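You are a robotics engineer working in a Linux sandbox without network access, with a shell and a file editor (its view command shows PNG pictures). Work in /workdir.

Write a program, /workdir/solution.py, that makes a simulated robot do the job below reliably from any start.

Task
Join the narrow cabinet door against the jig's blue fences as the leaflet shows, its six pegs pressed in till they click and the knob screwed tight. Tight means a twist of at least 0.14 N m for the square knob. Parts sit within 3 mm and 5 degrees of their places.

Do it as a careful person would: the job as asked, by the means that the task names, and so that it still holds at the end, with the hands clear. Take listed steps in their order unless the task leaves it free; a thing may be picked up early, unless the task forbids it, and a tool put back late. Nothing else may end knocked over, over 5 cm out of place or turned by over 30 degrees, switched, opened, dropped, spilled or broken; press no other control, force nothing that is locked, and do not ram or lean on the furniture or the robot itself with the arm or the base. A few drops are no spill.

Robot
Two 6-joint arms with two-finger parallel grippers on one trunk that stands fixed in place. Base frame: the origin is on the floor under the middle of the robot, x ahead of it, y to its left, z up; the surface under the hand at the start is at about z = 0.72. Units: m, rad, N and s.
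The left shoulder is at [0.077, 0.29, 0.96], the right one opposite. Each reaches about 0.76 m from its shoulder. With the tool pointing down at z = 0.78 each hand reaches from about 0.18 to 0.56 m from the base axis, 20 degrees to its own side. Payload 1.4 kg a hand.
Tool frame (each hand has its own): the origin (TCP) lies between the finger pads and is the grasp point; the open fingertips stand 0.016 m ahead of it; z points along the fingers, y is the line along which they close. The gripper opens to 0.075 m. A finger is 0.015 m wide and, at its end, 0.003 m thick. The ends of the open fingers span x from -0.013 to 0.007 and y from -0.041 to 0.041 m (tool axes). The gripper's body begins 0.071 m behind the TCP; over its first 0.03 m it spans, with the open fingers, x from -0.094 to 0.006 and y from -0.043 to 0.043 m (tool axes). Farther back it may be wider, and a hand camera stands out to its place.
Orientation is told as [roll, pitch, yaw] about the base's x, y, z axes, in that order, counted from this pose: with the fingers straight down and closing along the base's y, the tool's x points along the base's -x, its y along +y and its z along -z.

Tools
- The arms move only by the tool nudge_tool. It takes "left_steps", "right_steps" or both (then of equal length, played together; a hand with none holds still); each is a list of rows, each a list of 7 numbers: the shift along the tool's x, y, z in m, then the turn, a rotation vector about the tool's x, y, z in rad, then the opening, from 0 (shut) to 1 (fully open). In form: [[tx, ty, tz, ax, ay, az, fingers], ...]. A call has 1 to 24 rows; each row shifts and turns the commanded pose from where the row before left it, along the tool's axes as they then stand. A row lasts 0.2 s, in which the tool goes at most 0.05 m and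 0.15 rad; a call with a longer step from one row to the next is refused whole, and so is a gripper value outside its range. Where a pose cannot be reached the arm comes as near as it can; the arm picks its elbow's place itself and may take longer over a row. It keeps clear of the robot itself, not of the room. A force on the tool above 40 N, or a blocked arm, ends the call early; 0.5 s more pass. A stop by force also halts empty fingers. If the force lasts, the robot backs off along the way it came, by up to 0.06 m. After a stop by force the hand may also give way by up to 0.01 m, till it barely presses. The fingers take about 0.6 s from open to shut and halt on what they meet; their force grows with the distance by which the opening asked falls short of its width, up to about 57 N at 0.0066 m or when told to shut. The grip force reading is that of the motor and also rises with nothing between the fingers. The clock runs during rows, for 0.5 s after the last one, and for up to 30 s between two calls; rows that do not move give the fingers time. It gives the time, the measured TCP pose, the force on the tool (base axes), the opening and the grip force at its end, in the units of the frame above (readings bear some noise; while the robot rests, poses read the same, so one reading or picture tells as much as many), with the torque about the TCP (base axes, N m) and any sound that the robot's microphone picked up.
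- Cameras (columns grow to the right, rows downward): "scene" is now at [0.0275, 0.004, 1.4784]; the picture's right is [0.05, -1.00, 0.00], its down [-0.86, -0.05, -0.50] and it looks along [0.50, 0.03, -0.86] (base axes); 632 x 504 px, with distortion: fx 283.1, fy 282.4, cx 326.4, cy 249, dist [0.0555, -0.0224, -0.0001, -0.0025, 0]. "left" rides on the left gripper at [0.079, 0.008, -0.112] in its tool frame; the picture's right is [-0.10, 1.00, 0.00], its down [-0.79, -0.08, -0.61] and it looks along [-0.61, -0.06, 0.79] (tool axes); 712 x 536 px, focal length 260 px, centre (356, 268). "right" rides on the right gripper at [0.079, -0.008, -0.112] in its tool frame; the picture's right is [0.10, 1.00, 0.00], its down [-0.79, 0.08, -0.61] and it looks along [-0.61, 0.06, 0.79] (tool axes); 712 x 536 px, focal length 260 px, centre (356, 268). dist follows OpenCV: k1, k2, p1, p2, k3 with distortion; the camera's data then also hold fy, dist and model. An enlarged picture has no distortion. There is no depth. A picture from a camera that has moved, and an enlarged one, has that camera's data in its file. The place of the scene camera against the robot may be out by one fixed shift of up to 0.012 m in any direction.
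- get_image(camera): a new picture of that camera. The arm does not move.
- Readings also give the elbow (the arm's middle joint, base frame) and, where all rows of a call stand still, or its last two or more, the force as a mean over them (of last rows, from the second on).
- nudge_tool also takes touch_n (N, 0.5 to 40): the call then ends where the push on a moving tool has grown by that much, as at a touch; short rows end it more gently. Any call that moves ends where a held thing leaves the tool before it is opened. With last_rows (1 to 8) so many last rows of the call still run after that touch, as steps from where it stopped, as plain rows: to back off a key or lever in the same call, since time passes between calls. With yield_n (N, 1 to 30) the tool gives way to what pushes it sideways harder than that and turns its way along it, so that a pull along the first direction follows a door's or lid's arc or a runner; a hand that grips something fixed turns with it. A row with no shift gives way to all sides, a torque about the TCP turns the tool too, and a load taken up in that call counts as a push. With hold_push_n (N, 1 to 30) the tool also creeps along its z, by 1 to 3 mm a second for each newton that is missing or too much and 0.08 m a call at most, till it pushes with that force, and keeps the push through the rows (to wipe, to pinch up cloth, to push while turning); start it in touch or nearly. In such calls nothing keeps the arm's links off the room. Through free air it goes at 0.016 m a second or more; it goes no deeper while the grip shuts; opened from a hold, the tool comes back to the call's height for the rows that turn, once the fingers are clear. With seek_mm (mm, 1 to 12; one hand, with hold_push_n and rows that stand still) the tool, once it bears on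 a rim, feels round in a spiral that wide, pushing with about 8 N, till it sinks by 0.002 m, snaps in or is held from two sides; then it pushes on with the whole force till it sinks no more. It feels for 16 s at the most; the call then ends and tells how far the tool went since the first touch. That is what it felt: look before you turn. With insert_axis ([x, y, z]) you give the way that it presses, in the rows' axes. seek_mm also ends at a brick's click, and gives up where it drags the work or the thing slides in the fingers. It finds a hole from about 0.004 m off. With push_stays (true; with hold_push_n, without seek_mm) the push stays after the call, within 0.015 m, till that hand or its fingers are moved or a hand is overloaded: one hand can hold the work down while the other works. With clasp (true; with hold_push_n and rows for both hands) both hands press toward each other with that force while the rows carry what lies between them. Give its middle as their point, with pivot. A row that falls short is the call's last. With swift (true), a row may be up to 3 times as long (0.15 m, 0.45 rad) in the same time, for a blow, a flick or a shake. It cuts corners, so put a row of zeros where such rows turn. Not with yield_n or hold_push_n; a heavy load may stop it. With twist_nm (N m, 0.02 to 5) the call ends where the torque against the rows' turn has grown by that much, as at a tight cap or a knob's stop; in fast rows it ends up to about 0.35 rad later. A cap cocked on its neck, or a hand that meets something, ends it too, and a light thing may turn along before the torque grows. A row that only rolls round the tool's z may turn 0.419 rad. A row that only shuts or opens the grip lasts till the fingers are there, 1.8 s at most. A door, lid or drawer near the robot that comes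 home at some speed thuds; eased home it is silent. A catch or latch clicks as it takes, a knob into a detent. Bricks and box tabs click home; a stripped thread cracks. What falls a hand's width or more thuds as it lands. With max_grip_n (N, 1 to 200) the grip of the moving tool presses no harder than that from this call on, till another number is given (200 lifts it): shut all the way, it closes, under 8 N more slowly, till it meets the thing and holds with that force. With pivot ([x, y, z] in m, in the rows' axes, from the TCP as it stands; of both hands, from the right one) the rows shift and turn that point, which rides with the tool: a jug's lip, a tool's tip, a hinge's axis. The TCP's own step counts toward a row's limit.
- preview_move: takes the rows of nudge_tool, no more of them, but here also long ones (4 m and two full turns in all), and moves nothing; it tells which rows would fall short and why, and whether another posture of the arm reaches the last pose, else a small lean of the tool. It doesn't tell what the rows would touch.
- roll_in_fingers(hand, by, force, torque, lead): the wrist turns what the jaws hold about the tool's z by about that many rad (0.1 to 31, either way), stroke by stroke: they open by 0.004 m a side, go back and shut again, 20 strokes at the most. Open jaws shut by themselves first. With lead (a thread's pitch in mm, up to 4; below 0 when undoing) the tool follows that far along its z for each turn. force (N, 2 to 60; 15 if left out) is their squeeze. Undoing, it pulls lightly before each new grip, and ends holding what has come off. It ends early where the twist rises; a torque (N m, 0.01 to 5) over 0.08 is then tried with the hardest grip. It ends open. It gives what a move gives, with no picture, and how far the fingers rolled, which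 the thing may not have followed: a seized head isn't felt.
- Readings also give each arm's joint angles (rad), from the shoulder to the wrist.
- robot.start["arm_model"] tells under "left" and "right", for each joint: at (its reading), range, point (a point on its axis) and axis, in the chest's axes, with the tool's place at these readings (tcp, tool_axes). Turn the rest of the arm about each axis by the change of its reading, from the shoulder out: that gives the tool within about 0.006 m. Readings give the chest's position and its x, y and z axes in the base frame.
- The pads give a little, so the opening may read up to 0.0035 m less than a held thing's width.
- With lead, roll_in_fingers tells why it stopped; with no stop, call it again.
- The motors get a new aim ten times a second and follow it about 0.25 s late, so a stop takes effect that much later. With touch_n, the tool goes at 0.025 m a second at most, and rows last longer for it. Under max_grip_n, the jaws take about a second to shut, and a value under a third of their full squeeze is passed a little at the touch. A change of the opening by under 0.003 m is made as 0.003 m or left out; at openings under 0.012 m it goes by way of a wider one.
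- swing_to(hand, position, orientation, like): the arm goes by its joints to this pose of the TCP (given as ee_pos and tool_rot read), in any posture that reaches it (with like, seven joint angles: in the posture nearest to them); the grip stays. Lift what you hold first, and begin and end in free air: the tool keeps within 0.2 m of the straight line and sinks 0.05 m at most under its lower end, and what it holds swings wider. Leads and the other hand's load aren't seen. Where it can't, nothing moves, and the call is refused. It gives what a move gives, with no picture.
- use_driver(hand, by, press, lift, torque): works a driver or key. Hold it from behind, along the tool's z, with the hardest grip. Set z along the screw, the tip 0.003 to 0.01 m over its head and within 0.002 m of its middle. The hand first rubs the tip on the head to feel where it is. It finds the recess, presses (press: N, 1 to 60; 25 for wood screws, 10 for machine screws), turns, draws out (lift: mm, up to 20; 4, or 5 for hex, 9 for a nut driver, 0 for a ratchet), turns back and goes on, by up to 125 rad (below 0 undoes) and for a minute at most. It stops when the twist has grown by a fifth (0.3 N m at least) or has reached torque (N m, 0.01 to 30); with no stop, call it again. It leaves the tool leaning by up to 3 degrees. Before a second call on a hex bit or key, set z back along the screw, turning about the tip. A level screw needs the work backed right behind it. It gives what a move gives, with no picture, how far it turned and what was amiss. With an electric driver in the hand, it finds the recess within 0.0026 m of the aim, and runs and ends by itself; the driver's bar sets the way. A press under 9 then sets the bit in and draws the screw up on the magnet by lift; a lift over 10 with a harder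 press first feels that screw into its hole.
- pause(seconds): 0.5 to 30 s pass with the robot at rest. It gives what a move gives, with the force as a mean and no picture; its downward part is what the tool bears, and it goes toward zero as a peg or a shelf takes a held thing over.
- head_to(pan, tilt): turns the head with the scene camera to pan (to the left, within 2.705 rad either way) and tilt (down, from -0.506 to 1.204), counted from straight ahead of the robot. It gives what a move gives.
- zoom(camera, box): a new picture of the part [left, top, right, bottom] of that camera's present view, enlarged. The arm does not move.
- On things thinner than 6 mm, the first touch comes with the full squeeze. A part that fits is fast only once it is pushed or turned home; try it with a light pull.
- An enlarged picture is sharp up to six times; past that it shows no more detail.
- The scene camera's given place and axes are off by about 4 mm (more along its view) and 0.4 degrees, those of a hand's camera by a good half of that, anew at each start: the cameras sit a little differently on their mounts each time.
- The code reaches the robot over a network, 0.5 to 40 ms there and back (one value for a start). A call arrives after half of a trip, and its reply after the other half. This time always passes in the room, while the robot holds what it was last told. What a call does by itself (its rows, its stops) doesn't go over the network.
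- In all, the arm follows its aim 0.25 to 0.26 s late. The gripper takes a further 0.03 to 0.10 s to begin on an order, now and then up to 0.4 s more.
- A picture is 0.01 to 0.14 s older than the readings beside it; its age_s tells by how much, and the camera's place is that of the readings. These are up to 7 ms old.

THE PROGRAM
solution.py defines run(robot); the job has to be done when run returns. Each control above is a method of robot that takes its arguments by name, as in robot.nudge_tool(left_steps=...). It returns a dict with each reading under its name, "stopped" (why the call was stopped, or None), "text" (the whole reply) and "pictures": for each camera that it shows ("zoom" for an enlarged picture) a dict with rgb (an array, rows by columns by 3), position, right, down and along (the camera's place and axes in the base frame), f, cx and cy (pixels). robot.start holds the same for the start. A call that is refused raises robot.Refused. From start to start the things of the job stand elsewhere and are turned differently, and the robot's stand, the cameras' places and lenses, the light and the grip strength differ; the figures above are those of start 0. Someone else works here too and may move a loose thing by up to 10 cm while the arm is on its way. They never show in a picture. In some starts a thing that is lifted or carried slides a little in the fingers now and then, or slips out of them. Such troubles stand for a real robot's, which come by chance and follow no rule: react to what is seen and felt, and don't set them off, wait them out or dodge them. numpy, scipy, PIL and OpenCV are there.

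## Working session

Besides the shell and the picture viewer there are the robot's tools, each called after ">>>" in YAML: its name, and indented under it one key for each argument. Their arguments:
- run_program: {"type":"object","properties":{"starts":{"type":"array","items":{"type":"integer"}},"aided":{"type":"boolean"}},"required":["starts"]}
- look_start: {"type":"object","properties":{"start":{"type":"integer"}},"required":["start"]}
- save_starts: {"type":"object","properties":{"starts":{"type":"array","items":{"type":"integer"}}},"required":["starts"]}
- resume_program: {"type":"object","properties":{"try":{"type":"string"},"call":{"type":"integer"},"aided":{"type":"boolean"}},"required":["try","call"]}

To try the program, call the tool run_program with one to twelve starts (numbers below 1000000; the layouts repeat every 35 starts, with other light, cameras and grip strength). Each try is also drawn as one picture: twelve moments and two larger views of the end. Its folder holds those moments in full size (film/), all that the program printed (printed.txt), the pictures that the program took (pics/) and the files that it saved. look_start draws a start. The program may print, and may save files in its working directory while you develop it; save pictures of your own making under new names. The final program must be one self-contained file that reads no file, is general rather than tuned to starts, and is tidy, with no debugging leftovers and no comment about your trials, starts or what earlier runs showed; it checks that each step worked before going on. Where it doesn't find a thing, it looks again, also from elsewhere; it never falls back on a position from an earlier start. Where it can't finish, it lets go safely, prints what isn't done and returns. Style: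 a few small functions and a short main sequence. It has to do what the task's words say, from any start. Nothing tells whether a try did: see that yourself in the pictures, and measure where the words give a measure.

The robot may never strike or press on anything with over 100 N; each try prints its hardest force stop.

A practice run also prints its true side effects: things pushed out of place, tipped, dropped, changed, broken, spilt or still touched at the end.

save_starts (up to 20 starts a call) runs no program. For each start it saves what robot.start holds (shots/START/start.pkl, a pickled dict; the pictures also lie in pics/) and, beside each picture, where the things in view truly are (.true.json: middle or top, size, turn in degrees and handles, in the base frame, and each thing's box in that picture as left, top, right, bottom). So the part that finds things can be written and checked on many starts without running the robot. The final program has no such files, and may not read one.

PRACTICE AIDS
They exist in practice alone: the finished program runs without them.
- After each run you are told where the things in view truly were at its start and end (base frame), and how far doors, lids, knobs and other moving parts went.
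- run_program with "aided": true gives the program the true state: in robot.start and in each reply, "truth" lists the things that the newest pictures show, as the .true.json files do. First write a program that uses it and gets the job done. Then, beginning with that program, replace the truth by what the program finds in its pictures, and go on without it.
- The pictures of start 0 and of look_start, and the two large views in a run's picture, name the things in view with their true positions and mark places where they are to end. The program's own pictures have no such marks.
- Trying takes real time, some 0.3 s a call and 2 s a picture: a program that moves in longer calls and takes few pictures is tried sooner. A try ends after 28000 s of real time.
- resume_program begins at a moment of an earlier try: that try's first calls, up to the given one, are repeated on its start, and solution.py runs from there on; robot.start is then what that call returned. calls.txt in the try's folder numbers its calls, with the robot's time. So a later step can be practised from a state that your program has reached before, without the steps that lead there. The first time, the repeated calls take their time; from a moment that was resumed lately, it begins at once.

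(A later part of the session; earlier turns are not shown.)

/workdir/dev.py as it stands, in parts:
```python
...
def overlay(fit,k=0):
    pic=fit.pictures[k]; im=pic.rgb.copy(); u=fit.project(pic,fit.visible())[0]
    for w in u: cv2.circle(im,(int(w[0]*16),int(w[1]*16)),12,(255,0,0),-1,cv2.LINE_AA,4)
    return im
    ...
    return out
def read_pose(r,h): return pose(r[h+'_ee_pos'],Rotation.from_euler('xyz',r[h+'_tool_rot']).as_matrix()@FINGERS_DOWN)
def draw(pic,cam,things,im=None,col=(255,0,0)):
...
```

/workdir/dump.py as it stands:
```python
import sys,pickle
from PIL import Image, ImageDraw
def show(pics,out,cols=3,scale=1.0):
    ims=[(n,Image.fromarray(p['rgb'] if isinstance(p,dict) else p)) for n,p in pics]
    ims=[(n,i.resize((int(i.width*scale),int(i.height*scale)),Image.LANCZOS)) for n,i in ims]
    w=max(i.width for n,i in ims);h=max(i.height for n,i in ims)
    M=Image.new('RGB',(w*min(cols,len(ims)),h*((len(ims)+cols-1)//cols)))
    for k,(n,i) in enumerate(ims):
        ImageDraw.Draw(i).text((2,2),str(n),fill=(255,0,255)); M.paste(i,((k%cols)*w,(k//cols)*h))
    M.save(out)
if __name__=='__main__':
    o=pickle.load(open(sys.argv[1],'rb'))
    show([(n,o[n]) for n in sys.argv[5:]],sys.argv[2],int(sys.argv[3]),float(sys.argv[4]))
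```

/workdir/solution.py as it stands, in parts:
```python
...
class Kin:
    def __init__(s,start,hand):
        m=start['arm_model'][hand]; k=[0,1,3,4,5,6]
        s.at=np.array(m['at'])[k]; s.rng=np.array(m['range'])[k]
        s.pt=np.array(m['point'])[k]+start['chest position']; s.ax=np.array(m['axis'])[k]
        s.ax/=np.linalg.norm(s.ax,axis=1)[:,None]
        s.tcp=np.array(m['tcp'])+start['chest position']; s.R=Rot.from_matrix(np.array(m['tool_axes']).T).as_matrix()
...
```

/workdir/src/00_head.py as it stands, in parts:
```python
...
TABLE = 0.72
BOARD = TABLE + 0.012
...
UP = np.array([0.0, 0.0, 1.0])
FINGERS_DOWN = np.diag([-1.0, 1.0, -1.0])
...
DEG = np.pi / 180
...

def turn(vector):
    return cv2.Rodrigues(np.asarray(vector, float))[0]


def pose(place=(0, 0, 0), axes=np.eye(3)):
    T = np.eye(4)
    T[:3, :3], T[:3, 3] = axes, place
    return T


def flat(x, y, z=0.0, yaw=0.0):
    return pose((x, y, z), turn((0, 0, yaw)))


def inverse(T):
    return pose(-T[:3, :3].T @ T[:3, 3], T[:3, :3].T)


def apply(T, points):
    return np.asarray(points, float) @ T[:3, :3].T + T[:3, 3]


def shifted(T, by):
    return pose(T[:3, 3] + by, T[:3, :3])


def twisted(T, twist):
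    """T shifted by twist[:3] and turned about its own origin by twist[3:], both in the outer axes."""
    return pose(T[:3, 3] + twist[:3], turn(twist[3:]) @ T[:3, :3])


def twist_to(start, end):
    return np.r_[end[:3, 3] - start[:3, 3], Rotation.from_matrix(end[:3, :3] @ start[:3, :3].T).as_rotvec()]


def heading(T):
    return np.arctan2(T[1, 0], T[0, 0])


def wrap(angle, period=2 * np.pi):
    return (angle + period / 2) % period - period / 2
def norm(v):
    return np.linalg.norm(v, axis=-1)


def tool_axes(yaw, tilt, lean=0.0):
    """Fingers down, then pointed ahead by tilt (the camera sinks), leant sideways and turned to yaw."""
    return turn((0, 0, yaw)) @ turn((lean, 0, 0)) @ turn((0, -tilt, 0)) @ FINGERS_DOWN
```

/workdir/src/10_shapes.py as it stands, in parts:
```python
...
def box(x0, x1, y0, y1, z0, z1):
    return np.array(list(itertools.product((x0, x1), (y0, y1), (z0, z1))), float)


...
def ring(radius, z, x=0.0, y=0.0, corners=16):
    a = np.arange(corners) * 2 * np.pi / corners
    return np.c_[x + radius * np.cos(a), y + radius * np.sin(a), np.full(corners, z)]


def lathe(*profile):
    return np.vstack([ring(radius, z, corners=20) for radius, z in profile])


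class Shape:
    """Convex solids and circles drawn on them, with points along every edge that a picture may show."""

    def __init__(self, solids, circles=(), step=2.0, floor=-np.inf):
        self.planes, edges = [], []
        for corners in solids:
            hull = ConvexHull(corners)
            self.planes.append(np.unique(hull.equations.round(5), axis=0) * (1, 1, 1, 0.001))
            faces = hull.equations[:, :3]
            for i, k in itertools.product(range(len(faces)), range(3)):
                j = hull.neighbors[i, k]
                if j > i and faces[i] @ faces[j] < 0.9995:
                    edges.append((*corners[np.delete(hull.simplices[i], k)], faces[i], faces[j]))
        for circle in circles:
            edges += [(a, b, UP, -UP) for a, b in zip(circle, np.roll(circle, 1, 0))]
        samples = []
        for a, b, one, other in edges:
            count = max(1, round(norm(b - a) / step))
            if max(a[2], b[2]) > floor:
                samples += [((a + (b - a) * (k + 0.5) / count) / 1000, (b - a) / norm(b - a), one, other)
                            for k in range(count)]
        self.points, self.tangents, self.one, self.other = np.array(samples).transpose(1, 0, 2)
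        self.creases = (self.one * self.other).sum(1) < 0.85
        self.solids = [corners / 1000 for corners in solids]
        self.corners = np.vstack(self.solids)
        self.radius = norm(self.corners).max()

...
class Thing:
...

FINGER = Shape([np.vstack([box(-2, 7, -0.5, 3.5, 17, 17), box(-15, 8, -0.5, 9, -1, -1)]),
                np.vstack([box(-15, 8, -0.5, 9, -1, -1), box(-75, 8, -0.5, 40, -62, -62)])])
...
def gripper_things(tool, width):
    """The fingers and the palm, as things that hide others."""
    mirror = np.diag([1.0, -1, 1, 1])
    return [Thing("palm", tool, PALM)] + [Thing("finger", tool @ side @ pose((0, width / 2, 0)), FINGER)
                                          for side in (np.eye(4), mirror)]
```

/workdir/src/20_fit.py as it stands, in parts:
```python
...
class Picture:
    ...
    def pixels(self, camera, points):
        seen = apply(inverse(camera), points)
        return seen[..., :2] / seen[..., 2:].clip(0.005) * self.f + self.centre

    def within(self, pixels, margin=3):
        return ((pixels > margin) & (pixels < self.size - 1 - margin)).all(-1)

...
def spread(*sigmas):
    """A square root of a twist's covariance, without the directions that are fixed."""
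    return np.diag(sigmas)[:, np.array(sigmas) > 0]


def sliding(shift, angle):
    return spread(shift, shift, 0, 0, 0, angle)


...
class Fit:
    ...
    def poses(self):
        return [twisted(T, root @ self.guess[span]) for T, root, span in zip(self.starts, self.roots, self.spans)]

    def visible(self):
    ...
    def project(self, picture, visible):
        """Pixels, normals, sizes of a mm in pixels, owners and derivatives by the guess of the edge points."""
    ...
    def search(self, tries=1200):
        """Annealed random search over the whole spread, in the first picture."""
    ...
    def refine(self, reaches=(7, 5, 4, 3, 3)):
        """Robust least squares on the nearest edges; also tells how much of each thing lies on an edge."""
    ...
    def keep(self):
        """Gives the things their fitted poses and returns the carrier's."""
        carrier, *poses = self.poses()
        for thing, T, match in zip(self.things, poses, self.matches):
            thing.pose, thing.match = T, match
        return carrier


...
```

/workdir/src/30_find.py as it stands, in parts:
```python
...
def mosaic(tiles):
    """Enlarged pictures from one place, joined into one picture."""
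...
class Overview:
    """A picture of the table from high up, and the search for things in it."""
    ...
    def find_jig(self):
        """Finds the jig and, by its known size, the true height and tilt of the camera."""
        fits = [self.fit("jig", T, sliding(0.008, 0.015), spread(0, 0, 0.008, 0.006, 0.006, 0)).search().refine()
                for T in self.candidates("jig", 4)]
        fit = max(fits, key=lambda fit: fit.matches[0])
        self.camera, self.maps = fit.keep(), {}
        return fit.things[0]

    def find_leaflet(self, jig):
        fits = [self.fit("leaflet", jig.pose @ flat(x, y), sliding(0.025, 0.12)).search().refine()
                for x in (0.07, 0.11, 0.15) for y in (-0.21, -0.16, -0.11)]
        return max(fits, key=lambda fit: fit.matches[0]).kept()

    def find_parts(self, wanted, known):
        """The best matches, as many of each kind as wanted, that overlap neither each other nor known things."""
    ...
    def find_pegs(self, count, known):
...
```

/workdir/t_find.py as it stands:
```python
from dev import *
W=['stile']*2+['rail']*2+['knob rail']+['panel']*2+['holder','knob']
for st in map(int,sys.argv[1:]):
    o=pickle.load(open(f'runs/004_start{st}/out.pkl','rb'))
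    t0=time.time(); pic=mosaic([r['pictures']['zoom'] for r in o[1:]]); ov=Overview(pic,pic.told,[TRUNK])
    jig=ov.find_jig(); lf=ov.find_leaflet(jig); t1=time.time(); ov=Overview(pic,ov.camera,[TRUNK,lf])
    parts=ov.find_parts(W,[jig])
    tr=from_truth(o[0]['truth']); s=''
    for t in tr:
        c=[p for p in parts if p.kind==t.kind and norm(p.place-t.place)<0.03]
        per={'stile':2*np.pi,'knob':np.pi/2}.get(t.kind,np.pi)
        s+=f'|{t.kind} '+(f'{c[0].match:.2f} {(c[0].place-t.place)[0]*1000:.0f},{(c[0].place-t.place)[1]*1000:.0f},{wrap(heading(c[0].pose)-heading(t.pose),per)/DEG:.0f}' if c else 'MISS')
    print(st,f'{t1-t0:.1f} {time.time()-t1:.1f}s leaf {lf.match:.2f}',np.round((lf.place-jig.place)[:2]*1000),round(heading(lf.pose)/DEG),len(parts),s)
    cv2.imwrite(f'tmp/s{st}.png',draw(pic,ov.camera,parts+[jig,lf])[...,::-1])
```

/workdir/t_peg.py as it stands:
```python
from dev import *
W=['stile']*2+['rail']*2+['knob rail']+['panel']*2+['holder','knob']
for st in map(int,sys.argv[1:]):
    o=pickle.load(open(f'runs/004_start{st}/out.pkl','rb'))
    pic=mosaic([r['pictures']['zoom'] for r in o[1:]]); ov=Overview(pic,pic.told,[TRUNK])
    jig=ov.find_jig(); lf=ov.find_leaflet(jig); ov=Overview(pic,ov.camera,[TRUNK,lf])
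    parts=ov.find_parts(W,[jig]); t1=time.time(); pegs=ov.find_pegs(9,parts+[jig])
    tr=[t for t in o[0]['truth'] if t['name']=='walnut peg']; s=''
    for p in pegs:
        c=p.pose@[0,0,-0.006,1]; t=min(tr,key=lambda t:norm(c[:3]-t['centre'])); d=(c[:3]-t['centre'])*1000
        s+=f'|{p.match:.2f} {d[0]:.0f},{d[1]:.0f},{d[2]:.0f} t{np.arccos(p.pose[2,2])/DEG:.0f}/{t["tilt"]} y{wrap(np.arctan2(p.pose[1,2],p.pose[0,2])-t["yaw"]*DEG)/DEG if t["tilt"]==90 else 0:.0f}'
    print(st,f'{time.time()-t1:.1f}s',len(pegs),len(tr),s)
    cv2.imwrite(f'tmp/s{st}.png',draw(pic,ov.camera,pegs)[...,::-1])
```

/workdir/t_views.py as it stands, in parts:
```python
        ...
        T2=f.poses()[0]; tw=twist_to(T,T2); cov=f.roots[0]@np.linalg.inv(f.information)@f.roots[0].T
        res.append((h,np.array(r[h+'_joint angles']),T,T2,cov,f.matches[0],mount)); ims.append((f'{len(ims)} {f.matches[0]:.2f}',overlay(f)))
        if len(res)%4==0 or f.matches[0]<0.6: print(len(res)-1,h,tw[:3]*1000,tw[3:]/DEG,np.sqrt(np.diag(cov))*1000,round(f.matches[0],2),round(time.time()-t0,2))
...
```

View /workdir/tmp/a.png

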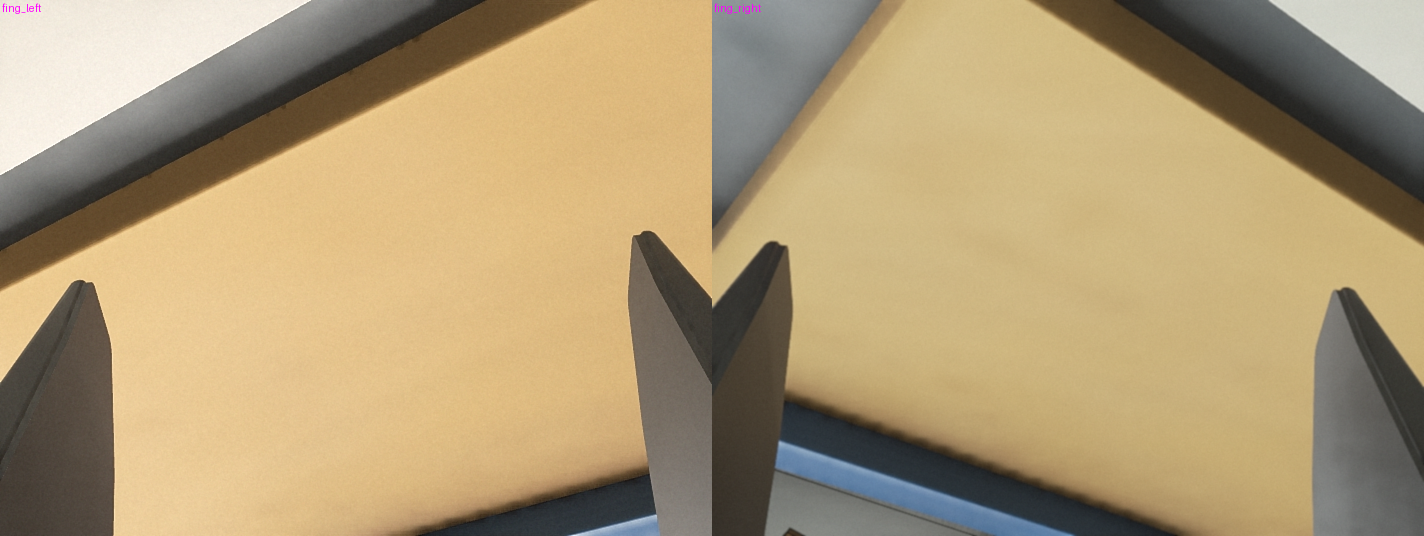

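```bash
cd /workdir; python - <<'EOF'
s=open('/workdir/src/10_shapes.py').read()
s=s.replace("self.corners = np.vstack(self.solids)\n        self.radius = norm(self.corners).max()","self.radius = norm(self.points).max()")
s=s.replace("""            edges += [(a, b, UP, -UP) for a, b in zip(circle, np.roll(circle, 1, 0))]""","""            edges += [(a, b, UP, -UP) for a, b in zip(circle, circle[1:])]""")
s=s.replace("a = np.arange(corners) * 2 * np.pi / corners\n    return np.c_[x + radius * np.cos(a), y + radius * np.sin(a), np.full(corners, z)]","a = np.linspace(0, 2 * np.pi, corners + 1)\n    return np.c_[x + radius * np.cos(a), y + radius * np.sin(a), np.full(len(a), z)]")
s=s.replace("ring(radius, z, corners=20) for","ring(radius, z, corners=20)[1:] for")
s=s.replace("circles=()","lines=()").replace("for circle in circles:","for line in lines:").replace("zip(circle, circle[1:])","zip(line, line[1:])").replace("circles drawn","lines drawn")
open('/workdir/src/10_shapes.py','w').write(s)
EOF
cat > t_fing3.py <<'EOF'
from dev import *
from scipy.optimize import minimize
M={'left':[],'right':[]}
for s in range(35):
    d=pickle.load(open(f'shots/{s}/start.pkl','rb'))
    for h in M: M[h].append(inverse(read_pose(d,h))@Picture(d['pictures'][h]).told)
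NOM={h:pose(np.array(m)[:,:3,3].mean(0),Rotation.from_matrix(np.array(m)[:,:3,:3]).mean().as_matrix()) for h,m in M.items()}
pics=[]
for st in (0,3,7):
    o=pickle.load(open(f'runs/008_start{st}/out.pkl','rb'))
    for h in ('left','right'): pics.append((h,Picture(o['fing_'+h])))
# silhouettes, back-projected
def back(pic,cam,u,ax,val):
    d=cam[:3,:3]@np.r_[(np.array(u)-pic.centre)/pic.f,1]; return (cam[:3,3]+d*(val/1000-cam[ax,3])/d[ax])*1000
h,p=pics[0]
for n,u in dict(out1=(0,381),out2=(70,286),apex=(80,280),in0=(93,283),in1=(111,349),in2=(114,535)).items(): print(n,back(p,NOM[h],u,0,5.5),back(p,NOM[h],u,1,-37.5))
for n,u in dict(out1=(711,308),out2=(657,235),apex=(647,231),in0=(633,236),in1=(628,300),in2=(657,535)).items(): print(n,back(p,NOM[h],u,0,5.5),back(p,NOM[h],u,1,37.5))
h,p=pics[1]
for n,u in dict(out1=(0,318),out2=(52,246),apex=(63,241),in0=(77,246),in1=(81,312),in2=(58,535)).items(): print(n,back(p,NOM[h],u,0,5.5),back(p,NOM[h],u,1,-37.5))
for n,u in dict(out1=(711,392),out2=(644,292),apex=(634,287),in0=(621,291),in1=(603,356),in2=(601,535)).items(): print(n,back(p,NOM[h],u,0,5.5),back(p,NOM[h],u,1,37.5))
EOF
python t_fing3.py
```

```text
out1 [  5.5  -43.87  -8.25] [ 14.56 -37.5  -20.98]
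out2 [  5.5  -39.76  13.43] [  8.98 -37.5    7.51]
apex [  5.5  -38.62  14.85] [  7.27 -37.5   11.81]
in0 [  5.5  -36.5   13.71] [  3.85 -37.5   16.53]
in1 [  5.5  -30.71  -3.17] [ -7.42 -37.5   15.88]
in2 [  5.5  -24.02 -36.85] [-25.53 -37.5   -5.26]
out1 [ 5.5  44.44 -4.88] [ 19.53  37.5  -25.25]
out2 [ 5.5  42.11 13.67] [15.46 37.5  -3.29]
apex [ 5.5  41.04 14.97] [13.4  37.5   1.37]
in0 [ 5.5  38.92 13.95] [ 8.89 37.5   8.16]
in1 [ 5.5  35.05 -1.64] [-1.16 37.5   8.33]
in2 [  5.5   29.52 -41.99] [-21.84  37.5  -16.06]
out1 [  5.5  -44.01  -6.66] [ 18.84 -37.5  -25.65]
out2 [  5.5  -41.83  11.19] [ 14.95 -37.5   -4.53]
apex [  5.5  -40.7   12.74] [ 12.73 -37.5    0.57]
in0 [  5.5  -38.6   11.74] [  8.16 -37.5    7.29]
in1 [  5.5  -34.82  -3.98] [ -1.86 -37.5    6.75]
in2 [  5.5  -29.18 -41.87] [-23.39 -37.5  -14.46]
out1 [  5.5   43.66 -10.36] [ 14.39  37.5  -22.57]
out2 [ 5.5  40.24 12.22] [ 9.74 37.5   5.11]
apex [ 5.5  39.05 13.36] [ 7.96 37.5   9.2 ]
in0 [ 5.5  36.89 11.97] [ 4.48 37.5  13.67]
in1 [ 5.5  31.17 -4.42] [-6.55 37.5  13.1 ]
in2 [  5.5   24.76 -36.74] [-23.51  37.5   -7.2 ]
```

```bash
cd /workdir; cat >> t_fing3.py <<'EOF'
from scipy.optimize import least_squares
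U=[np.array([[(0,381),(70,286),(80,280),(93,283),(111,349),(114,535)],[(711,308),(657,235),(647,231),(633,236),(628,300),(657,535)]],float),
   np.array([[(0,318),(52,246),(63,241),(77,246),(81,312),(58,535)],[(711,392),(644,292),(634,287),(621,291),(603,356),(601,535)]],float)]
def pts(v,xa): return np.array([(xa+0.6,v[0],-6),(xa,v[1],v[2]),(xa,v[3],16),(xa,37.5,v[4]),(v[5],37.5,v[6]),(v[7],37.5,-6)])
def tips(P): return Shape([],[P,P*[1,-1,1]],step=0.6)
def solve(xa):
    def res(x):
        P=pts(x[:8],xa)/1000; r=[]
        for k in (0,1):
            h,p=pics[k]; cam=shifted(NOM[h],x[8+3*k:11+3*k]/1000)
            for s,u in zip((-1,1),U[k]):
                w=p.pixels(cam,P*[1,s,1]); r+=list((w-u)[1:5].ravel())
                for a,b in ((0,1),(5,4)): t=(w[a]-w[b])/norm(w[a]-w[b]); r.append((u[a]-w[b])@[t[1],-t[0]])
        return np.array(r)
    o=least_squares(res,[44,41,14.7,39.5,15,-4,15,-22,0,0,0,0,0,0]); return o.x,o.cost
def one(h,pic,sh):
    return Fit([pic],NOM[h],np.eye(4),spread(.0025,.0025,.0025,.004,.004,.004),[(Thing('tips',np.eye(4),sh),FIXED)]).search().refine()
for xa in (5.5,):
    x,c=solve(xa); P=pts(x[:8],xa); print(P,x[8:],c); sh=tips(P); ims=[]
    for h,p in pics:
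        f=one(h,p,sh); print(h,twist_to(NOM[h],f.poses()[0])*1000,f.matches); ims.append((h,overlay(f)))
    show([ims[2],ims[5]],'tmp/a.png',2,1)
    E=[]
    for s in range(35):
        d=pickle.load(open(f'shots/{s}/start.pkl','rb'))
        for h in M:
            f=one(h,Picture(d['pictures'][h]),sh)
            if f.matches[0]>0.8:E.append(twist_to(NOM[h],f.poses()[0])*1000)
    print(len(E),np.mean(E,0),np.median(E,0),np.std(E,0))
EOF
python t_fing3.py | tail -14
```

```text
in2 [  5.5   24.76 -36.74] [-23.51  37.5   -7.2 ]
[[  6.1   43.31  -6.  ]
 [  5.5   40.68  14.6 ]
 [  5.5   39.6   16.  ]
 [  5.5   37.5   14.87]
 [ -5.17  37.5   14.52]
 [-23.24  37.5   -6.  ]] [-0.52 -1.14  1.88 -0.43  0.83  3.75] 41.52571196484111
left [-0.75 -1.08  1.11  0.06  1.4   0.59] [np.float64(0.966183574879227)]
right [-0.91  0.88  3.54 -2.8   1.5   2.24] [np.float64(0.9753694581280788)]
left [ 2.49  0.45 -2.62  0.79  1.57 -1.33] [np.float64(0.9716981132075472)]
right [-0.68 -0.02 -1.32 -1.77  0.92  2.11] [np.float64(0.9622641509433962)]
left [-0.01  0.23 -1.25 -0.82  1.2   0.34] [np.float64(0.9622641509433962)]
right [-1.62  1.12 -0.91 -1.6   0.7   1.1 ] [np.float64(0.9665071770334929)]
69 [-0.37  0.32  0.08 -0.48  0.52  0.12] [-0.19  0.44 -0.01 -0.4   0.6   0.07] [1.74 1.29 2.03 0.92 0.53 1.04]
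```

View /workdir/tmp/a.png

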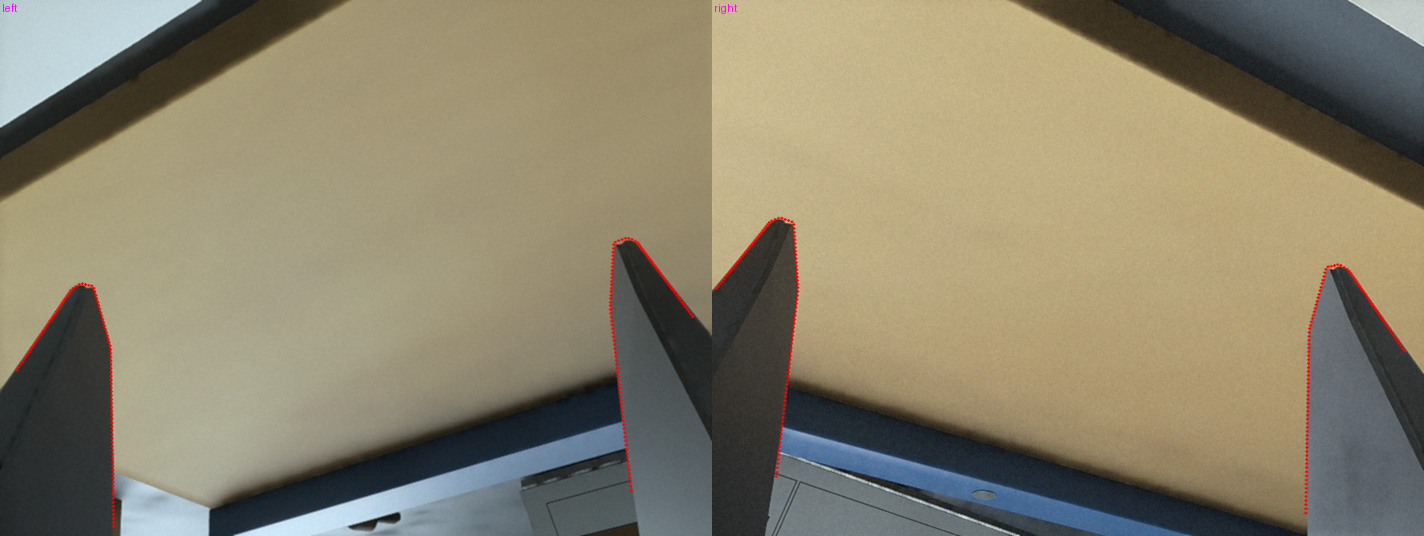

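```bash
cd /workdir
python - <<'EOF'
s=open('/workdir/src/10_shapes.py').read()
s=s.replace('''TRUNK = ''','''TIP_OUTLINE = np.array([(6.1, 43.3, -6), (5.5, 40.7, 14.6), (5.5, 39.6, 16), (5.5, 37.5, 14.9), (-5.2, 37.5, 14.5),
                        (-23.2, 37.5, -6)])
OPEN_TIPS = Shape([], [TIP_OUTLINE, TIP_OUTLINE * (1, -1, 1)], step=0.6)
TRUNK = ''')
a=s.index('FINGER = Shape'); b=s.index('TIP_OUTLINE =')
s=s[:a]+'''FINGER = Shape([np.vstack([box(-6, 6.5, -0.5, 3.8, 16.5, 16.5), box(-24, 7, -0.5, 7, -6, -6)]),
                np.vstack([box(-24, 7, -0.5, 7, -6, -6), box(-75, 8, -0.5, 30, -62, -62)])])
'''+s[b:]
open('/workdir/src/10_shapes.py','w').write(s)
s=open('/workdir/src/00_head.py').read()
a=s.index('def turn(vector)')
s=s[:a]+'''def turn(vector):
    """The matrix of a rotation vector; like the other functions here, it takes one or many."""
    vector = np.asarray(vector, float)
    return Rotation.from_rotvec(vector.reshape(-1, 3)).as_matrix().reshape(*vector.shape, 3)


def pose(place=(0, 0, 0), axes=np.eye(3)):
    T = np.zeros((*np.broadcast_shapes(np.shape(place)[:-1], np.shape(axes)[:-2]), 4, 4))
    T[..., :3, :3], T[..., :3, 3], T[..., 3, 3] = axes, place, 1
    return T


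def flat(x, y, z=0.0, yaw=0.0):
    return pose((x, y, z), turn((0, 0, yaw)))


def inverse(T):
    return np.linalg.inv(T)


def apply(T, points):
    origin = T[:3, 3] if T.ndim == 2 else T[..., None, :3, 3]
    return np.asarray(points, float) @ T[..., :3, :3].swapaxes(-1, -2) + origin


def shifted(T, by):
    return pose(T[..., :3, 3] + by, T[..., :3, :3])


def twisted(T, twist):
    """T shifted by twist[:3] and turned about its own origin by twist[3:], both in the outer axes."""
    return pose(T[..., :3, 3] + twist[..., :3], turn(twist[..., 3:]) @ T[..., :3, :3])


def twist_to(start, end):
    change = end[..., :3, :3] @ start[..., :3, :3].swapaxes(-1, -2)
    vector = Rotation.from_matrix(change.reshape(-1, 3, 3)).as_rotvec().reshape(change.shape[:-1])
    return np.concatenate([end[..., :3, 3] - start[..., :3, 3], vector], -1)


def heading(T):
    return np.arctan2(T[..., 1, 0], T[..., 0, 0])


def wrap(angle, period=2 * np.pi):
    return (angle + period / 2) % period - period / 2


def norm(v):
    return np.linalg.norm(v, axis=-1)


def tool_axes(yaw, tilt, lean=0.0):
    """Fingers down, then pointed ahead by tilt (the camera sinks), leant sideways and turned to yaw."""
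    return turn((0, 0, yaw)) @ turn((lean, 0, 0)) @ turn((0, -tilt, 0)) @ FINGERS_DOWN
'''
open('/workdir/src/00_head.py','w').write(s)
EOF
cat > src/40_arm.py <<'EOF'

# ---------------------------------------------------------------- an arm, and how it differs from its readings

JOINTS = [0, 1, 3, 4, 5, 6]
ERROR_SIZES = np.r_[[0.04] * 6, 0.004, 0.004, 0.008, 0.008, [0.009] * 3, 0.015, 0.015, [0.0007] * 3]
USUAL_SAG = (0, 0.001, 0.011, 0.015)
LOCAL_SIZES = np.r_[[0.0008] * 3, [0.003] * 3]
READING_NOISE = np.r_[[0.0003] * 3, [0.001] * 3]


def read_pose(reply, side):
    return pose(reply[side + "_ee_pos"], Rotation.from_euler("xyz", reply[side + "_tool_rot"]).as_matrix() @ FINGERS_DOWN)


class Linkage:
    """The arm's joints, with a Kalman filter on its errors.

    The errors are: six joint offsets, four sags under gravity, the base's shift and tilt, the tool's shift, and a
    twist that holds only near the present pose.
    """

    def __init__(self, start, side):
        model = start["arm_model"][side]
        self.zero, self.limits = np.array(model["at"])[JOINTS], np.array(model["range"])[JOINTS].T + [[0.03], [-0.03]]
        self.limits[0, 2] = 0.36
        self.pivots = np.array(model["point"])[JOINTS] + start["chest position"]
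        self.axes = np.array(model["axis"])[JOINTS]
        self.axes /= norm(self.axes)[:, None]
        self.tool = pose(np.add(model["tcp"], start["chest position"]),
                         Rotation.from_matrix(np.transpose(model["tool_axes"])).as_matrix())
        self.errors = np.r_[np.zeros(6), USUAL_SAG, np.zeros(14)]
        self.covariance = np.diag(np.r_[ERROR_SIZES, LOCAL_SIZES] ** 2)

    def chain(self, q):
        """The tool's pose as it would be read, its twist for each joint, and the joints' places."""
        T, pivots, axes = pose(np.zeros((*q.shape[:-1], 3))), [], []
        for k, (pivot, axis) in enumerate(zip(self.pivots, self.axes)):
            pivots.append(T[..., :3, :3] @ pivot + T[..., :3, 3])
            axes.append(T[..., :3, :3] @ axis)
            R = turn((q[..., k, None] - self.zero[k]) * axis)
            T = T @ pose(pivot - R @ pivot, R)
        T, pivots, axes = T @ self.tool, np.stack(pivots, -2), np.stack(axes, -2)
        return T, np.concatenate([np.cross(axes, T[..., None, :3, 3] - pivots), axes], -1).swapaxes(-1, -2), pivots

    def gravity(self, q):
        """Roughly the torques that the links' weights put on the four middle joints."""
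        T, twists, pivots = self.chain(q)
        centres = [(pivots[..., k, :] + pivots[..., k + 1, :]) / 2 for k in (1, 2, 3)]
        centres += [pivots[..., 5, :], (T @ (-0.044, 0, -0.09, 1))[..., :3]]
        weights = 9.81 * np.array([1.3, 1.0, 0.45, 0.4, 0.6])
        return np.stack([sum(w * (np.cross(UP, c - pivots[..., j, :]) * twists[..., 3:, j]).sum(-1)
                             for c, w in zip(centres[j - 1:], weights[j - 1:])) for j in range(1, 5)], -1)

    def true(self, q):
        """The tool's true pose at these readings, and its twists for each error."""
        torques = self.gravity(q)
        bent = q + self.errors[:6]
        bent[..., 1:5] += self.errors[6:10] * torques
        T, twists, _ = self.chain(bent)
        slope = np.zeros((*q.shape[:-1], 6, len(self.errors)))
        slope[..., :6], slope[..., 6:10] = twists, twists[..., 1:5] * torques[..., None, :]
        slope[..., :5, 10:15], slope[..., :3, 15:18], slope[..., 18:] = np.eye(5), T[..., :3, :3], np.eye(6)
        for k in (0, 1):
            slope[..., :3, 13 + k] = np.cross(np.eye(3)[k], T[..., :3, 3] - self.pivots[0])
        return twisted(T, slope[..., 10:] @ self.errors[10:]), slope

    def solve(self, targets, seed=None, rounds=14):
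        """The readings that bring the tool to the targets, and by how much (m) they miss."""
        if seed is None:
            wrist = targets[..., :3, 3] - 0.19 * targets[..., :3, 2] - self.pivots[0]
            seed = np.zeros((*targets.shape[:-2], 6)) + (0, 0.6, 1.6, 0.6, 1.57, 0)
            seed[..., 0] = self.axes[0, 2] * np.arctan2(wrist[..., 1], wrist[..., 0])
        q, scale = np.zeros((*targets.shape[:-2], 6)) + seed, np.r_[1, 1, 1, 0.15, 0.15, 0.15]
        for _ in range(rounds):
            T, slope = self.true(q)
            miss, twists = twist_to(T, targets) * scale, slope[..., :6] * scale[:, None]
            if norm(miss).max() < 2e-5:
                break
            back = twists.swapaxes(-1, -2)
            step = np.linalg.solve(back @ twists + 2e-5 * np.eye(6), back @ miss[..., None])[..., 0]
            q = (q + step / (np.abs(step).max(-1, keepdims=True) / 0.6).clip(1)).clip(*self.limits)
        return q, norm(miss)

    def forget_local(self, travel):
        kept = np.r_[np.ones(18), np.full(6, np.exp(-travel / 0.15))]
        self.errors *= kept
        self.covariance = self.covariance * np.outer(kept, kept) + np.diag((1 - kept ** 2) * np.r_[ERROR_SIZES, LOCAL_SIZES] ** 2)

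    def doubt(self, q):
        slope = self.true(q)[1]
        return np.linalg.cholesky(slope @ self.covariance @ slope.T + np.diag(READING_NOISE ** 2))

    def learn(self, q, fit):
        """Takes in what a fit that began with doubt(q) has found out about the tool's pose."""
        gain = self.covariance @ self.true(q)[1].T @ np.linalg.inv(fit.roots[0]).T
        self.errors = self.errors + gain @ fit.guess[:6]
        self.covariance = self.covariance - gain @ (np.eye(6) - np.linalg.inv(fit.information)[:6, :6]) @ gain.T


class Arm(Linkage):
    def __init__(self, robot, side):
        super().__init__(robot.start, side)
        self.robot, self.side, self.sign = robot, side, 1 if side == "left" else -1
        self.q, self.opening, self.held = self.zero, 0.075, None
        self.note(robot.start)
        self.command = self.read
        self.told_mount = inverse(self.read) @ Picture(robot.start["pictures"][side]).told
        self.mount = self.told_mount

    def note(self, reply):
        q = np.array(reply[self.side + "_joint angles"])[JOINTS]
        self.forget_local(0.25 * norm(q - self.q))
        self.q, self.read, self.reply = q, read_pose(reply, self.side), reply
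        self.width, self.force = reply[self.side + "_width"], np.array(reply[self.side + "_ft_force"])

    @property
    def pose(self):
        return self.true(self.q)[0] @ inverse(self.chain(self.q)[0]) @ self.read

    def send(self, commands, **options):
        """Plays poses, as the robot would read them, row by row; tells whether all were played."""
        for first in range(0, len(commands), 24):
            rows = []
            for command in commands[first:first + 24]:
                rows.append([*twist_to(np.eye(4), inverse(self.command) @ command).tolist(), float(self.opening / 0.075)])
                self.command = command
            self.note(self.robot.nudge_tool(**{self.side + "_steps": rows}, **options))
            if self.reply["stopped"]:
                self.command = self.read
                return False
        return True

    def follow(self, path, pace=1.0, **options):
        """Goes through these joint readings, easing in and out."""
        path = np.vstack([self.q, path])
        poses = self.chain(path)[0]
        poses[0] = self.command
        legs = twist_to(poses[:-1], poses[1:])
        time = np.r_[0, np.cumsum(np.maximum(norm(legs[:, :3]) / 0.046, norm(legs[:, 3:]) / 0.138) / pace + 1e-9)]
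        count = int(np.ceil(time[-1] + 0.8))
        speeds = np.minimum(np.minimum(np.arange(count), np.arange(count)[::-1]) + 0.6, 1)
        at = np.interp(np.cumsum(speeds) / speeds.sum() * time[-1], time, np.arange(len(time)))
        leg = at.astype(int).clip(0, len(legs) - 1)
        commands = twisted(poses[leg], legs[leg] * (at - leg)[:, None])
        return self.send([*commands, commands[-1]], **options)

    def line(self, *targets):
        """Joint readings along straight lines of the tool through the targets."""
        poses = [self.pose]
        for target in targets:
            leg = twist_to(poses[-1], target)
            count = int(max(norm(leg[:3]) / 0.01, norm(leg[3:]) / 0.06)) + 1
            poses += list(twisted(poses[-1], np.outer(np.arange(1, count + 1) / count, leg)))
        return self.solve(np.array(poses[1:]), self.q)[0]

    def grip(self, opening, **options):
        self.opening = min(opening, 0.075)
        self.send([self.command] * 2, **options)

    def swing(self, target):
        T = self.chain(self.solve(target)[0])[0]
        self.robot.swing_to(hand=self.side, position=T[:3, 3].tolist(),
                            orientation=Rotation.from_matrix(T[:3, :3] @ FINGERS_DOWN).as_euler("xyz").tolist())
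        self.command = T
        self.send([T])

    def picture(self, points=None, margin=0.02):
        """A picture of the hand's camera, enlarged around the points if there are any."""
        if points is None:
            return Picture(self.robot.get_image(camera=self.side)["pictures"][self.side])
        view = Picture(self.robot.start["pictures"][self.side])
        camera = self.pose @ self.mount
        pixels = view.pixels(camera, points).clip(0, view.size)
        half = np.ptp(pixels, axis=0) / 2 + margin * view.f / norm(points.mean(0) - camera[:3, 3])
        half = view.size / 2 * np.clip((2 * half / view.size).max(), 1 / 6, 1)
        middle = ((pixels.min(0) + pixels.max(0)) / 2).clip(half, view.size - half)
        return Picture(self.robot.zoom(camera=self.side, box=np.r_[middle - half, middle + half].tolist())["pictures"]["zoom"])

    def find_mount(self):
        """The open fingertips show how the camera sits on the hand."""
        picture = self.picture(apply(self.pose, OPEN_TIPS.points), 0.008)
        fit = Fit([picture], self.told_mount, np.eye(4), spread(*[0.0025] * 3, *[0.004] * 3),
                  [(Thing("tips", np.eye(4), OPEN_TIPS), FIXED)]).search().refine()
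        if fit.matches[0] > 0.8:
            self.mount = fit.keep()
        return fit.matches[0] > 0.8
EOF
cat > src/50_bench.py <<'EOF'

# ---------------------------------------------------------------- the bench and what lies on it

PARTS = ["stile", "stile", "rail", "rail", "knob rail", "panel", "panel", "knob", "holder"]


class Bench:
    def __init__(self, robot):
        self.robot, self.arms = robot, [Arm(robot, "left"), Arm(robot, "right")]
        self.things, self.jig, self.leaflet, self.head = [], None, None, None

    def head_picture(self):
        whole = Picture(self.robot.get_image(camera="scene")["pictures"]["scene"])
        tiles = []
        for xs, ys in itertools.product(((0.17, 0.45), (0.45, 0.83)), ((-0.6, -0.19), (-0.19, 0.19), (0.19, 0.6))):
            pixels = whole.pixels(whole.told, box(*xs, *ys, TABLE, TABLE))
            middle = (pixels.min(0) + pixels.max(0)) / 2
            half = whole.size / 2 * ((np.ptp(pixels, axis=0) + 8) / whole.size).max()
            tiles.append(self.robot.zoom(camera="scene", box=np.r_[middle - half, middle + half].tolist())["pictures"]["zoom"])
        return mosaic(tiles)

    def first_survey(self):
        for arm in self.arms:
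            arm.swing(pose((0.15, 0.55 * arm.sign, 1.02), tool_axes(0.9 * arm.sign, 0)))
        self.robot.head_to(pan=0.0, tilt=1.04)
        picture = self.head_picture()
        view = Overview(picture, picture.told, [TRUNK])
        self.jig = view.find_jig()
        self.leaflet, self.head = view.find_leaflet(self.jig), view.camera
        view = Overview(picture, self.head, [TRUNK, self.leaflet])
        self.things = view.find_parts(PARTS, [self.jig])
        self.things += view.find_pegs(6, [self.jig, *self.things])

    def look(self, arm, picture, loose=()):
        """Fits the things in a hand's picture; the arm learns from it, and those that match get their poses."""
        tool, loose = arm.pose, list(loose)
        for thing in [self.jig, *self.things]:
            seen = picture.within(picture.pixels(tool @ arm.mount, apply(thing.pose, thing.shape.points)))
            if seen.mean() > 0.1 and thing is not arm.held and all(thing is not other for other, _ in loose):
                loose.append((thing, FIXED if thing is self.jig else sliding(0.001, min(0.03, 0.0005 / thing.shape.radius))))
        fit = Fit([picture], tool, arm.mount, arm.doubt(arm.q), loose, [self.leaflet, *gripper_things(tool, arm.width)])
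        fit.search().refine()
        return fit
EOF
cat > build.py <<'EOF'
import glob,sys
parts=sorted(glob.glob('src/[0-8]*.py'))+(sys.argv[1:] or ['src/90_main.py'])
open('solution.py','w').write('\n'.join(open(f).read() for f in parts))
EOF
mkdir -p exp; cat > exp/util.py <<'EOF'

import pickle,time
np.set_printoptions(precision=2,suppress=True,linewidth=200)
def overlay(fit,k=0):
    pic=fit.pictures[k]; im=pic.rgb.copy(); u=fit.project(pic,fit.visible())[0]
    for w in u: cv2.circle(im,(int(w[0]*16),int(w[1]*16)),12,(255,0,0),-1,cv2.LINE_AA,4)
    return im
COUNT=[0]
def save(name,im):
    COUNT[0]+=1; cv2.imwrite(f'o{COUNT[0]:03d}_{name}.jpg',im[...,::-1])
def mm(t): return np.r_[t[:3]*1000,t[3:]/DEG]
EOF
cat > exp/e1.py <<'EOF'
def run(robot):
    b=Bench(robot); b.first_survey(); print([(t.kind,round(t.match,2)) for t in b.things])
    J=b.jig.pose; log=[]
    for arm in b.arms:
        s=arm.sign; mid=apply(J,(-0.09,-0.165,0))
        az=np.arctan2(mid[1]-0.3*s,mid[0]-0.06)
        for k,(d,yaw,tilt) in enumerate((((-0.08,0,0.16),0,10),((-0.05,0.06,0.09),-0.6,30),((-0.1,-0.06,0.07),0.6,20),((-0.02,0,0.08),0,25))):
            T=pose(mid+d,tool_axes(az+yaw,tilt*DEG))
            if k==0: arm.swing(T)
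            else: arm.follow(arm.line(T))
            if k==0: print('mount',arm.find_mount(),mm(twist_to(arm.told_mount,arm.mount)))
            pre=arm.pose; f=b.look(arm,arm.picture()); print(arm.side,k,np.array(f.matches),mm(twist_to(pre,f.poses()[0])),'off',mm(twist_to(T,arm.pose)))
            arm.learn(arm.q,f); save(f'{arm.side}{k}',overlay(f))
        if s==1:
            # dead band
            for ax in range(3):
                out=[]
                for d in [2,2,2,2]+[-1]*8+[1]*6:
                    c=shifted(arm.command,np.eye(3)[ax]*d/1000); arm.send([c]); out.append(twist_to(arm.command,arm.read)[ax]*1000); log.append((arm.command,arm.read,arm.q,arm.force))
                print('lag',ax,np.array(out).round(1))
            for tilt in (15,40):
                T=pose(mid+(-0.04,0,0.045),tool_axes(az,tilt*DEG)); arm.opening=0.03; arm.follow(arm.line(T))
                f=b.look(arm,arm.picture()); arm.learn(arm.q,f)
                arm.follow(arm.line(pose(mid+(-0.04,0,0.033),T[:3,:3])))
                for k in range(10):
                    arm.send([shifted(arm.command,(0,0,-0.0015))]*3); P=arm.pose
                    print(tilt,f'tip {(apply(P,(0.0055,0,0.016))[2]-BOARD)*1000:.1f} lag {twist_to(arm.command,arm.read)[2]*1000:.1f}',arm.force)
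                f=b.look(arm,arm.picture()); print('by camera',(apply(f.poses()[0],(0.0055,0,0.016))[2]-BOARD)*1000,mm(twist_to(arm.pose,f.poses()[0]))); save('touch',overlay(f))
                arm.follow(arm.line(T))
            c0=arm.command; ok=arm.send([shifted(c0,(0,0,-0.005*k)) for k in range(1,8)],touch_n=4); print(arm.reply['text'])
            print(robot.preview_move(left_steps=[[0,0,-0.01,0,0,0,0.4]])['text'])
            r0=arm.read; arm.send([shifted(arm.command,(0,0,0.03))]*3); print('after stop',mm(twist_to(r0,arm.read)))
            arm.opening=0.075; arm.swing(pose((0.15, 0.55, 1.02), tool_axes(0.9, 0)))
    L,R=b.arms; pics=[]
    L.swing(pose((0.36,0.10,0.93),tool_axes(-1.2,45*DEG)))
    for yaw,tilt,w in ((0.3,0,0.075),(1.7,0,0.075),(1.7,0,0.02)):
        R.opening=w; R.swing(pose((0.38,-0.04,0.85),tool_axes(yaw,tilt*DEG))); R.grip(w)
        p=L.picture(); pics.append((p.rgb,p.f,p.centre,inverse(R.pose)@L.pose@L.mount))
    pickle.dump((log,pics),open('out.pkl','wb'))
EOF
python build.py exp/util.py exp/e1.py; python -c "
from dev import *
d=pickle.load(open('shots/0/start.pkl','rb'))
K=Linkage(d,'left'); T=np.array([pose((x,0.1,0.74),tool_axes(y,t*DEG)) for x in np.arange(.3,.7,.02) for y in (-1.5,-.5,0,1) for t in (-30,0,20,40)]); t0=time.time(); q,m=K.solve(T); print(len(T),time.time()-t0,(m<1e-4).sum(),(m<2e-3).sum()); q,m=K.solve(T,rounds=60); print((m<1e-4).sum())
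"
```

```text
320 0.043312788009643555 200 200
200
```

>>> run_program:
  starts: [3]

```text
start 3: the program crashed; ended at 108 s after 122 calls; force stops 1, the hardest at 41 N; side effects: none; picture: runs/009_start3/film.png
truly, at the start (base frame, m): door stile middle [0.32, 0.05, 0.729], turned -90.0 degrees; door stile middle [0.226, 0.014, 0.729], turned 89.0 degrees; door rail middle [0.3, 0.378, 0.729], turned -131.0 degrees; door rail middle [0.27, 0.264, 0.729], turned -88.0 degrees; knob rail middle [0.457, 0.359, 0.735], turned -158.0 degrees; raised panel middle [0.243, -0.247, 0.729], turned -106.0 degrees; raised panel middle [0.343, -0.196, 0.729], turned -104.0 degrees; walnut peg middle [0.447, -0.154, 0.727], turned 101.0 degrees; walnut peg middle [0.45, -0.23, 0.737], turned -90.0 degrees; walnut peg middle [0.348, -0.325, 0.727], turned 42.0 degrees; walnut peg middle [0.585, -0.09, 0.727], turned 30.0 degrees; walnut peg middle [0.599, -0.201, 0.727], turned 115.0 degrees; walnut peg middle [0.625, -0.274, 0.727], turned 168.0 degrees; square knob middle [0.533, 0.374, 0.732], turned 20.0 degrees; peg holder middle [0.475, -0.23, 0.729], turned -90.0 degrees
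truly, at the end (base frame, m): door stile middle [0.32, 0.05, 0.729], turned -90.0 degrees; door stile middle [0.226, 0.014, 0.729], turned 89.0 degrees; door rail middle [0.3, 0.378, 0.729], turned -131.0 degrees; door rail middle [0.27, 0.264, 0.729], turned -88.0 degrees; knob rail middle [0.457, 0.359, 0.735], turned -158.0 degrees; raised panel middle [0.243, -0.247, 0.729], turned -106.0 degrees; raised panel middle [0.343, -0.196, 0.729], turned -104.0 degrees; walnut peg middle [0.447, -0.154, 0.727], turned 101.0 degrees; walnut peg middle [0.45, -0.23, 0.737], turned -90.0 degrees; walnut peg middle [0.348, -0.325, 0.727], turned 42.0 degrees; walnut peg middle [0.585, -0.09, 0.727], turned 30.0 degrees; square knob middle [0.533, 0.374, 0.732], turned 20.0 degrees; leaflet middle [0.698, 0.175, 0.853], turned -89.0 degrees; peg holder middle [0.475, -0.23, 0.729], turned -90.0 degrees
8
left_grip_force: 0.1
left_joint angles: [0.627, 0.597, 0.0, 2.244, -0.349, 1.604, 0.066]
left_elbow: [0.1969, 0.201, 1.1778]
right_ee_pos: [0.1503, -0.5517, 1.0211]
right_tool_rot: [-0.009, -0.004, -0.908]
right_ft_force: [0.1, -0.7, 0.4]
right_moment: [0.0, 0.03, 0.01]
right_width: 0.075
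right_grip_force: 0.1
right_joint angles: [-1.178, 0.148, 0.0, 1.501, 1.485, 1.578, -0.271]
right_elbow: [0.0828, -0.3549, 1.2211]
left joints allow a turn about the tool's z of: [2.094, -1.92]
chest position: [-0.0002, -0.0002, 0.9601]
chest axes: [[1.0, 0.0, 0.0002], [0.0, 1.0, 0.0], [-0.0002, 0.0, 1.0]]
head pan, tilt: [0.0, 1.042]
stops so far: 1, the hardest at 41 N
stopped in row 5 (left hand): the force on the tool changed by as much as was asked; the commanded pose now lies on the row's line, as far along as the tool got
every row is in reach
after stop [ 2.2  -1.2  29.8  -0.59 -0.98  0.11]
mount True [-0.89 -0.16 -1.45 -0.18  0.01  0.18]
right 0 [0.9  0.94 0.94 0.72 0.94 0.77 0.56 0.67] [-0.37  2.09 -3.99 -1.68 -1.08  4.27] off [-1.66 -0.63  1.31  0.18  0.46  0.34]
right 1 [0.86 0.99 0.   0.94 0.83 0.69 0.71 0.83] [ 4.36 -3.03 -0.32 -0.47 -0.09 -0.24] off [-1.92 -1.28  1.23 -0.29  0.81  0.9 ]
right 2 [0.87 0.99 0.69 0.   0.7  0.   0.  ] [ 0.58  1.39 -0.73  0.04  0.    0.07] off [ 0.56  0.43 -0.96 -0.19 -0.3  -0.68]
right 3 [0.92 0.99 0.79 0.87 0.   0.91 0.88] [-0.45  1.47  0.45  0.24  0.05  0.25] off [-0.12  3.39  3.24  0.63 -0.25  0.74]
Traceback (most recent call last):
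  File "solution.py", line 837, in run
    L.swing(pose((0.36,0.10,0.93),tool_axes(-1.2,45*DEG)))
    ~~~~~~~^^^^^^^^^^^^^^^^^^^^^^^^^^^^^^^^^^^^^^^^^^^^^^^
  File "solution.py", line 721, in swing
    self.robot.swing_to(hand=self.side, position=T[:3, 3].tolist(),
    ~~~~~~~~~~~~~~~~~~~^^^^^^^^^^^^^^^^^^^^^^^^^^^^^^^^^^^^^^^^^^^^
Refused: it found no way there; nothing moved
```

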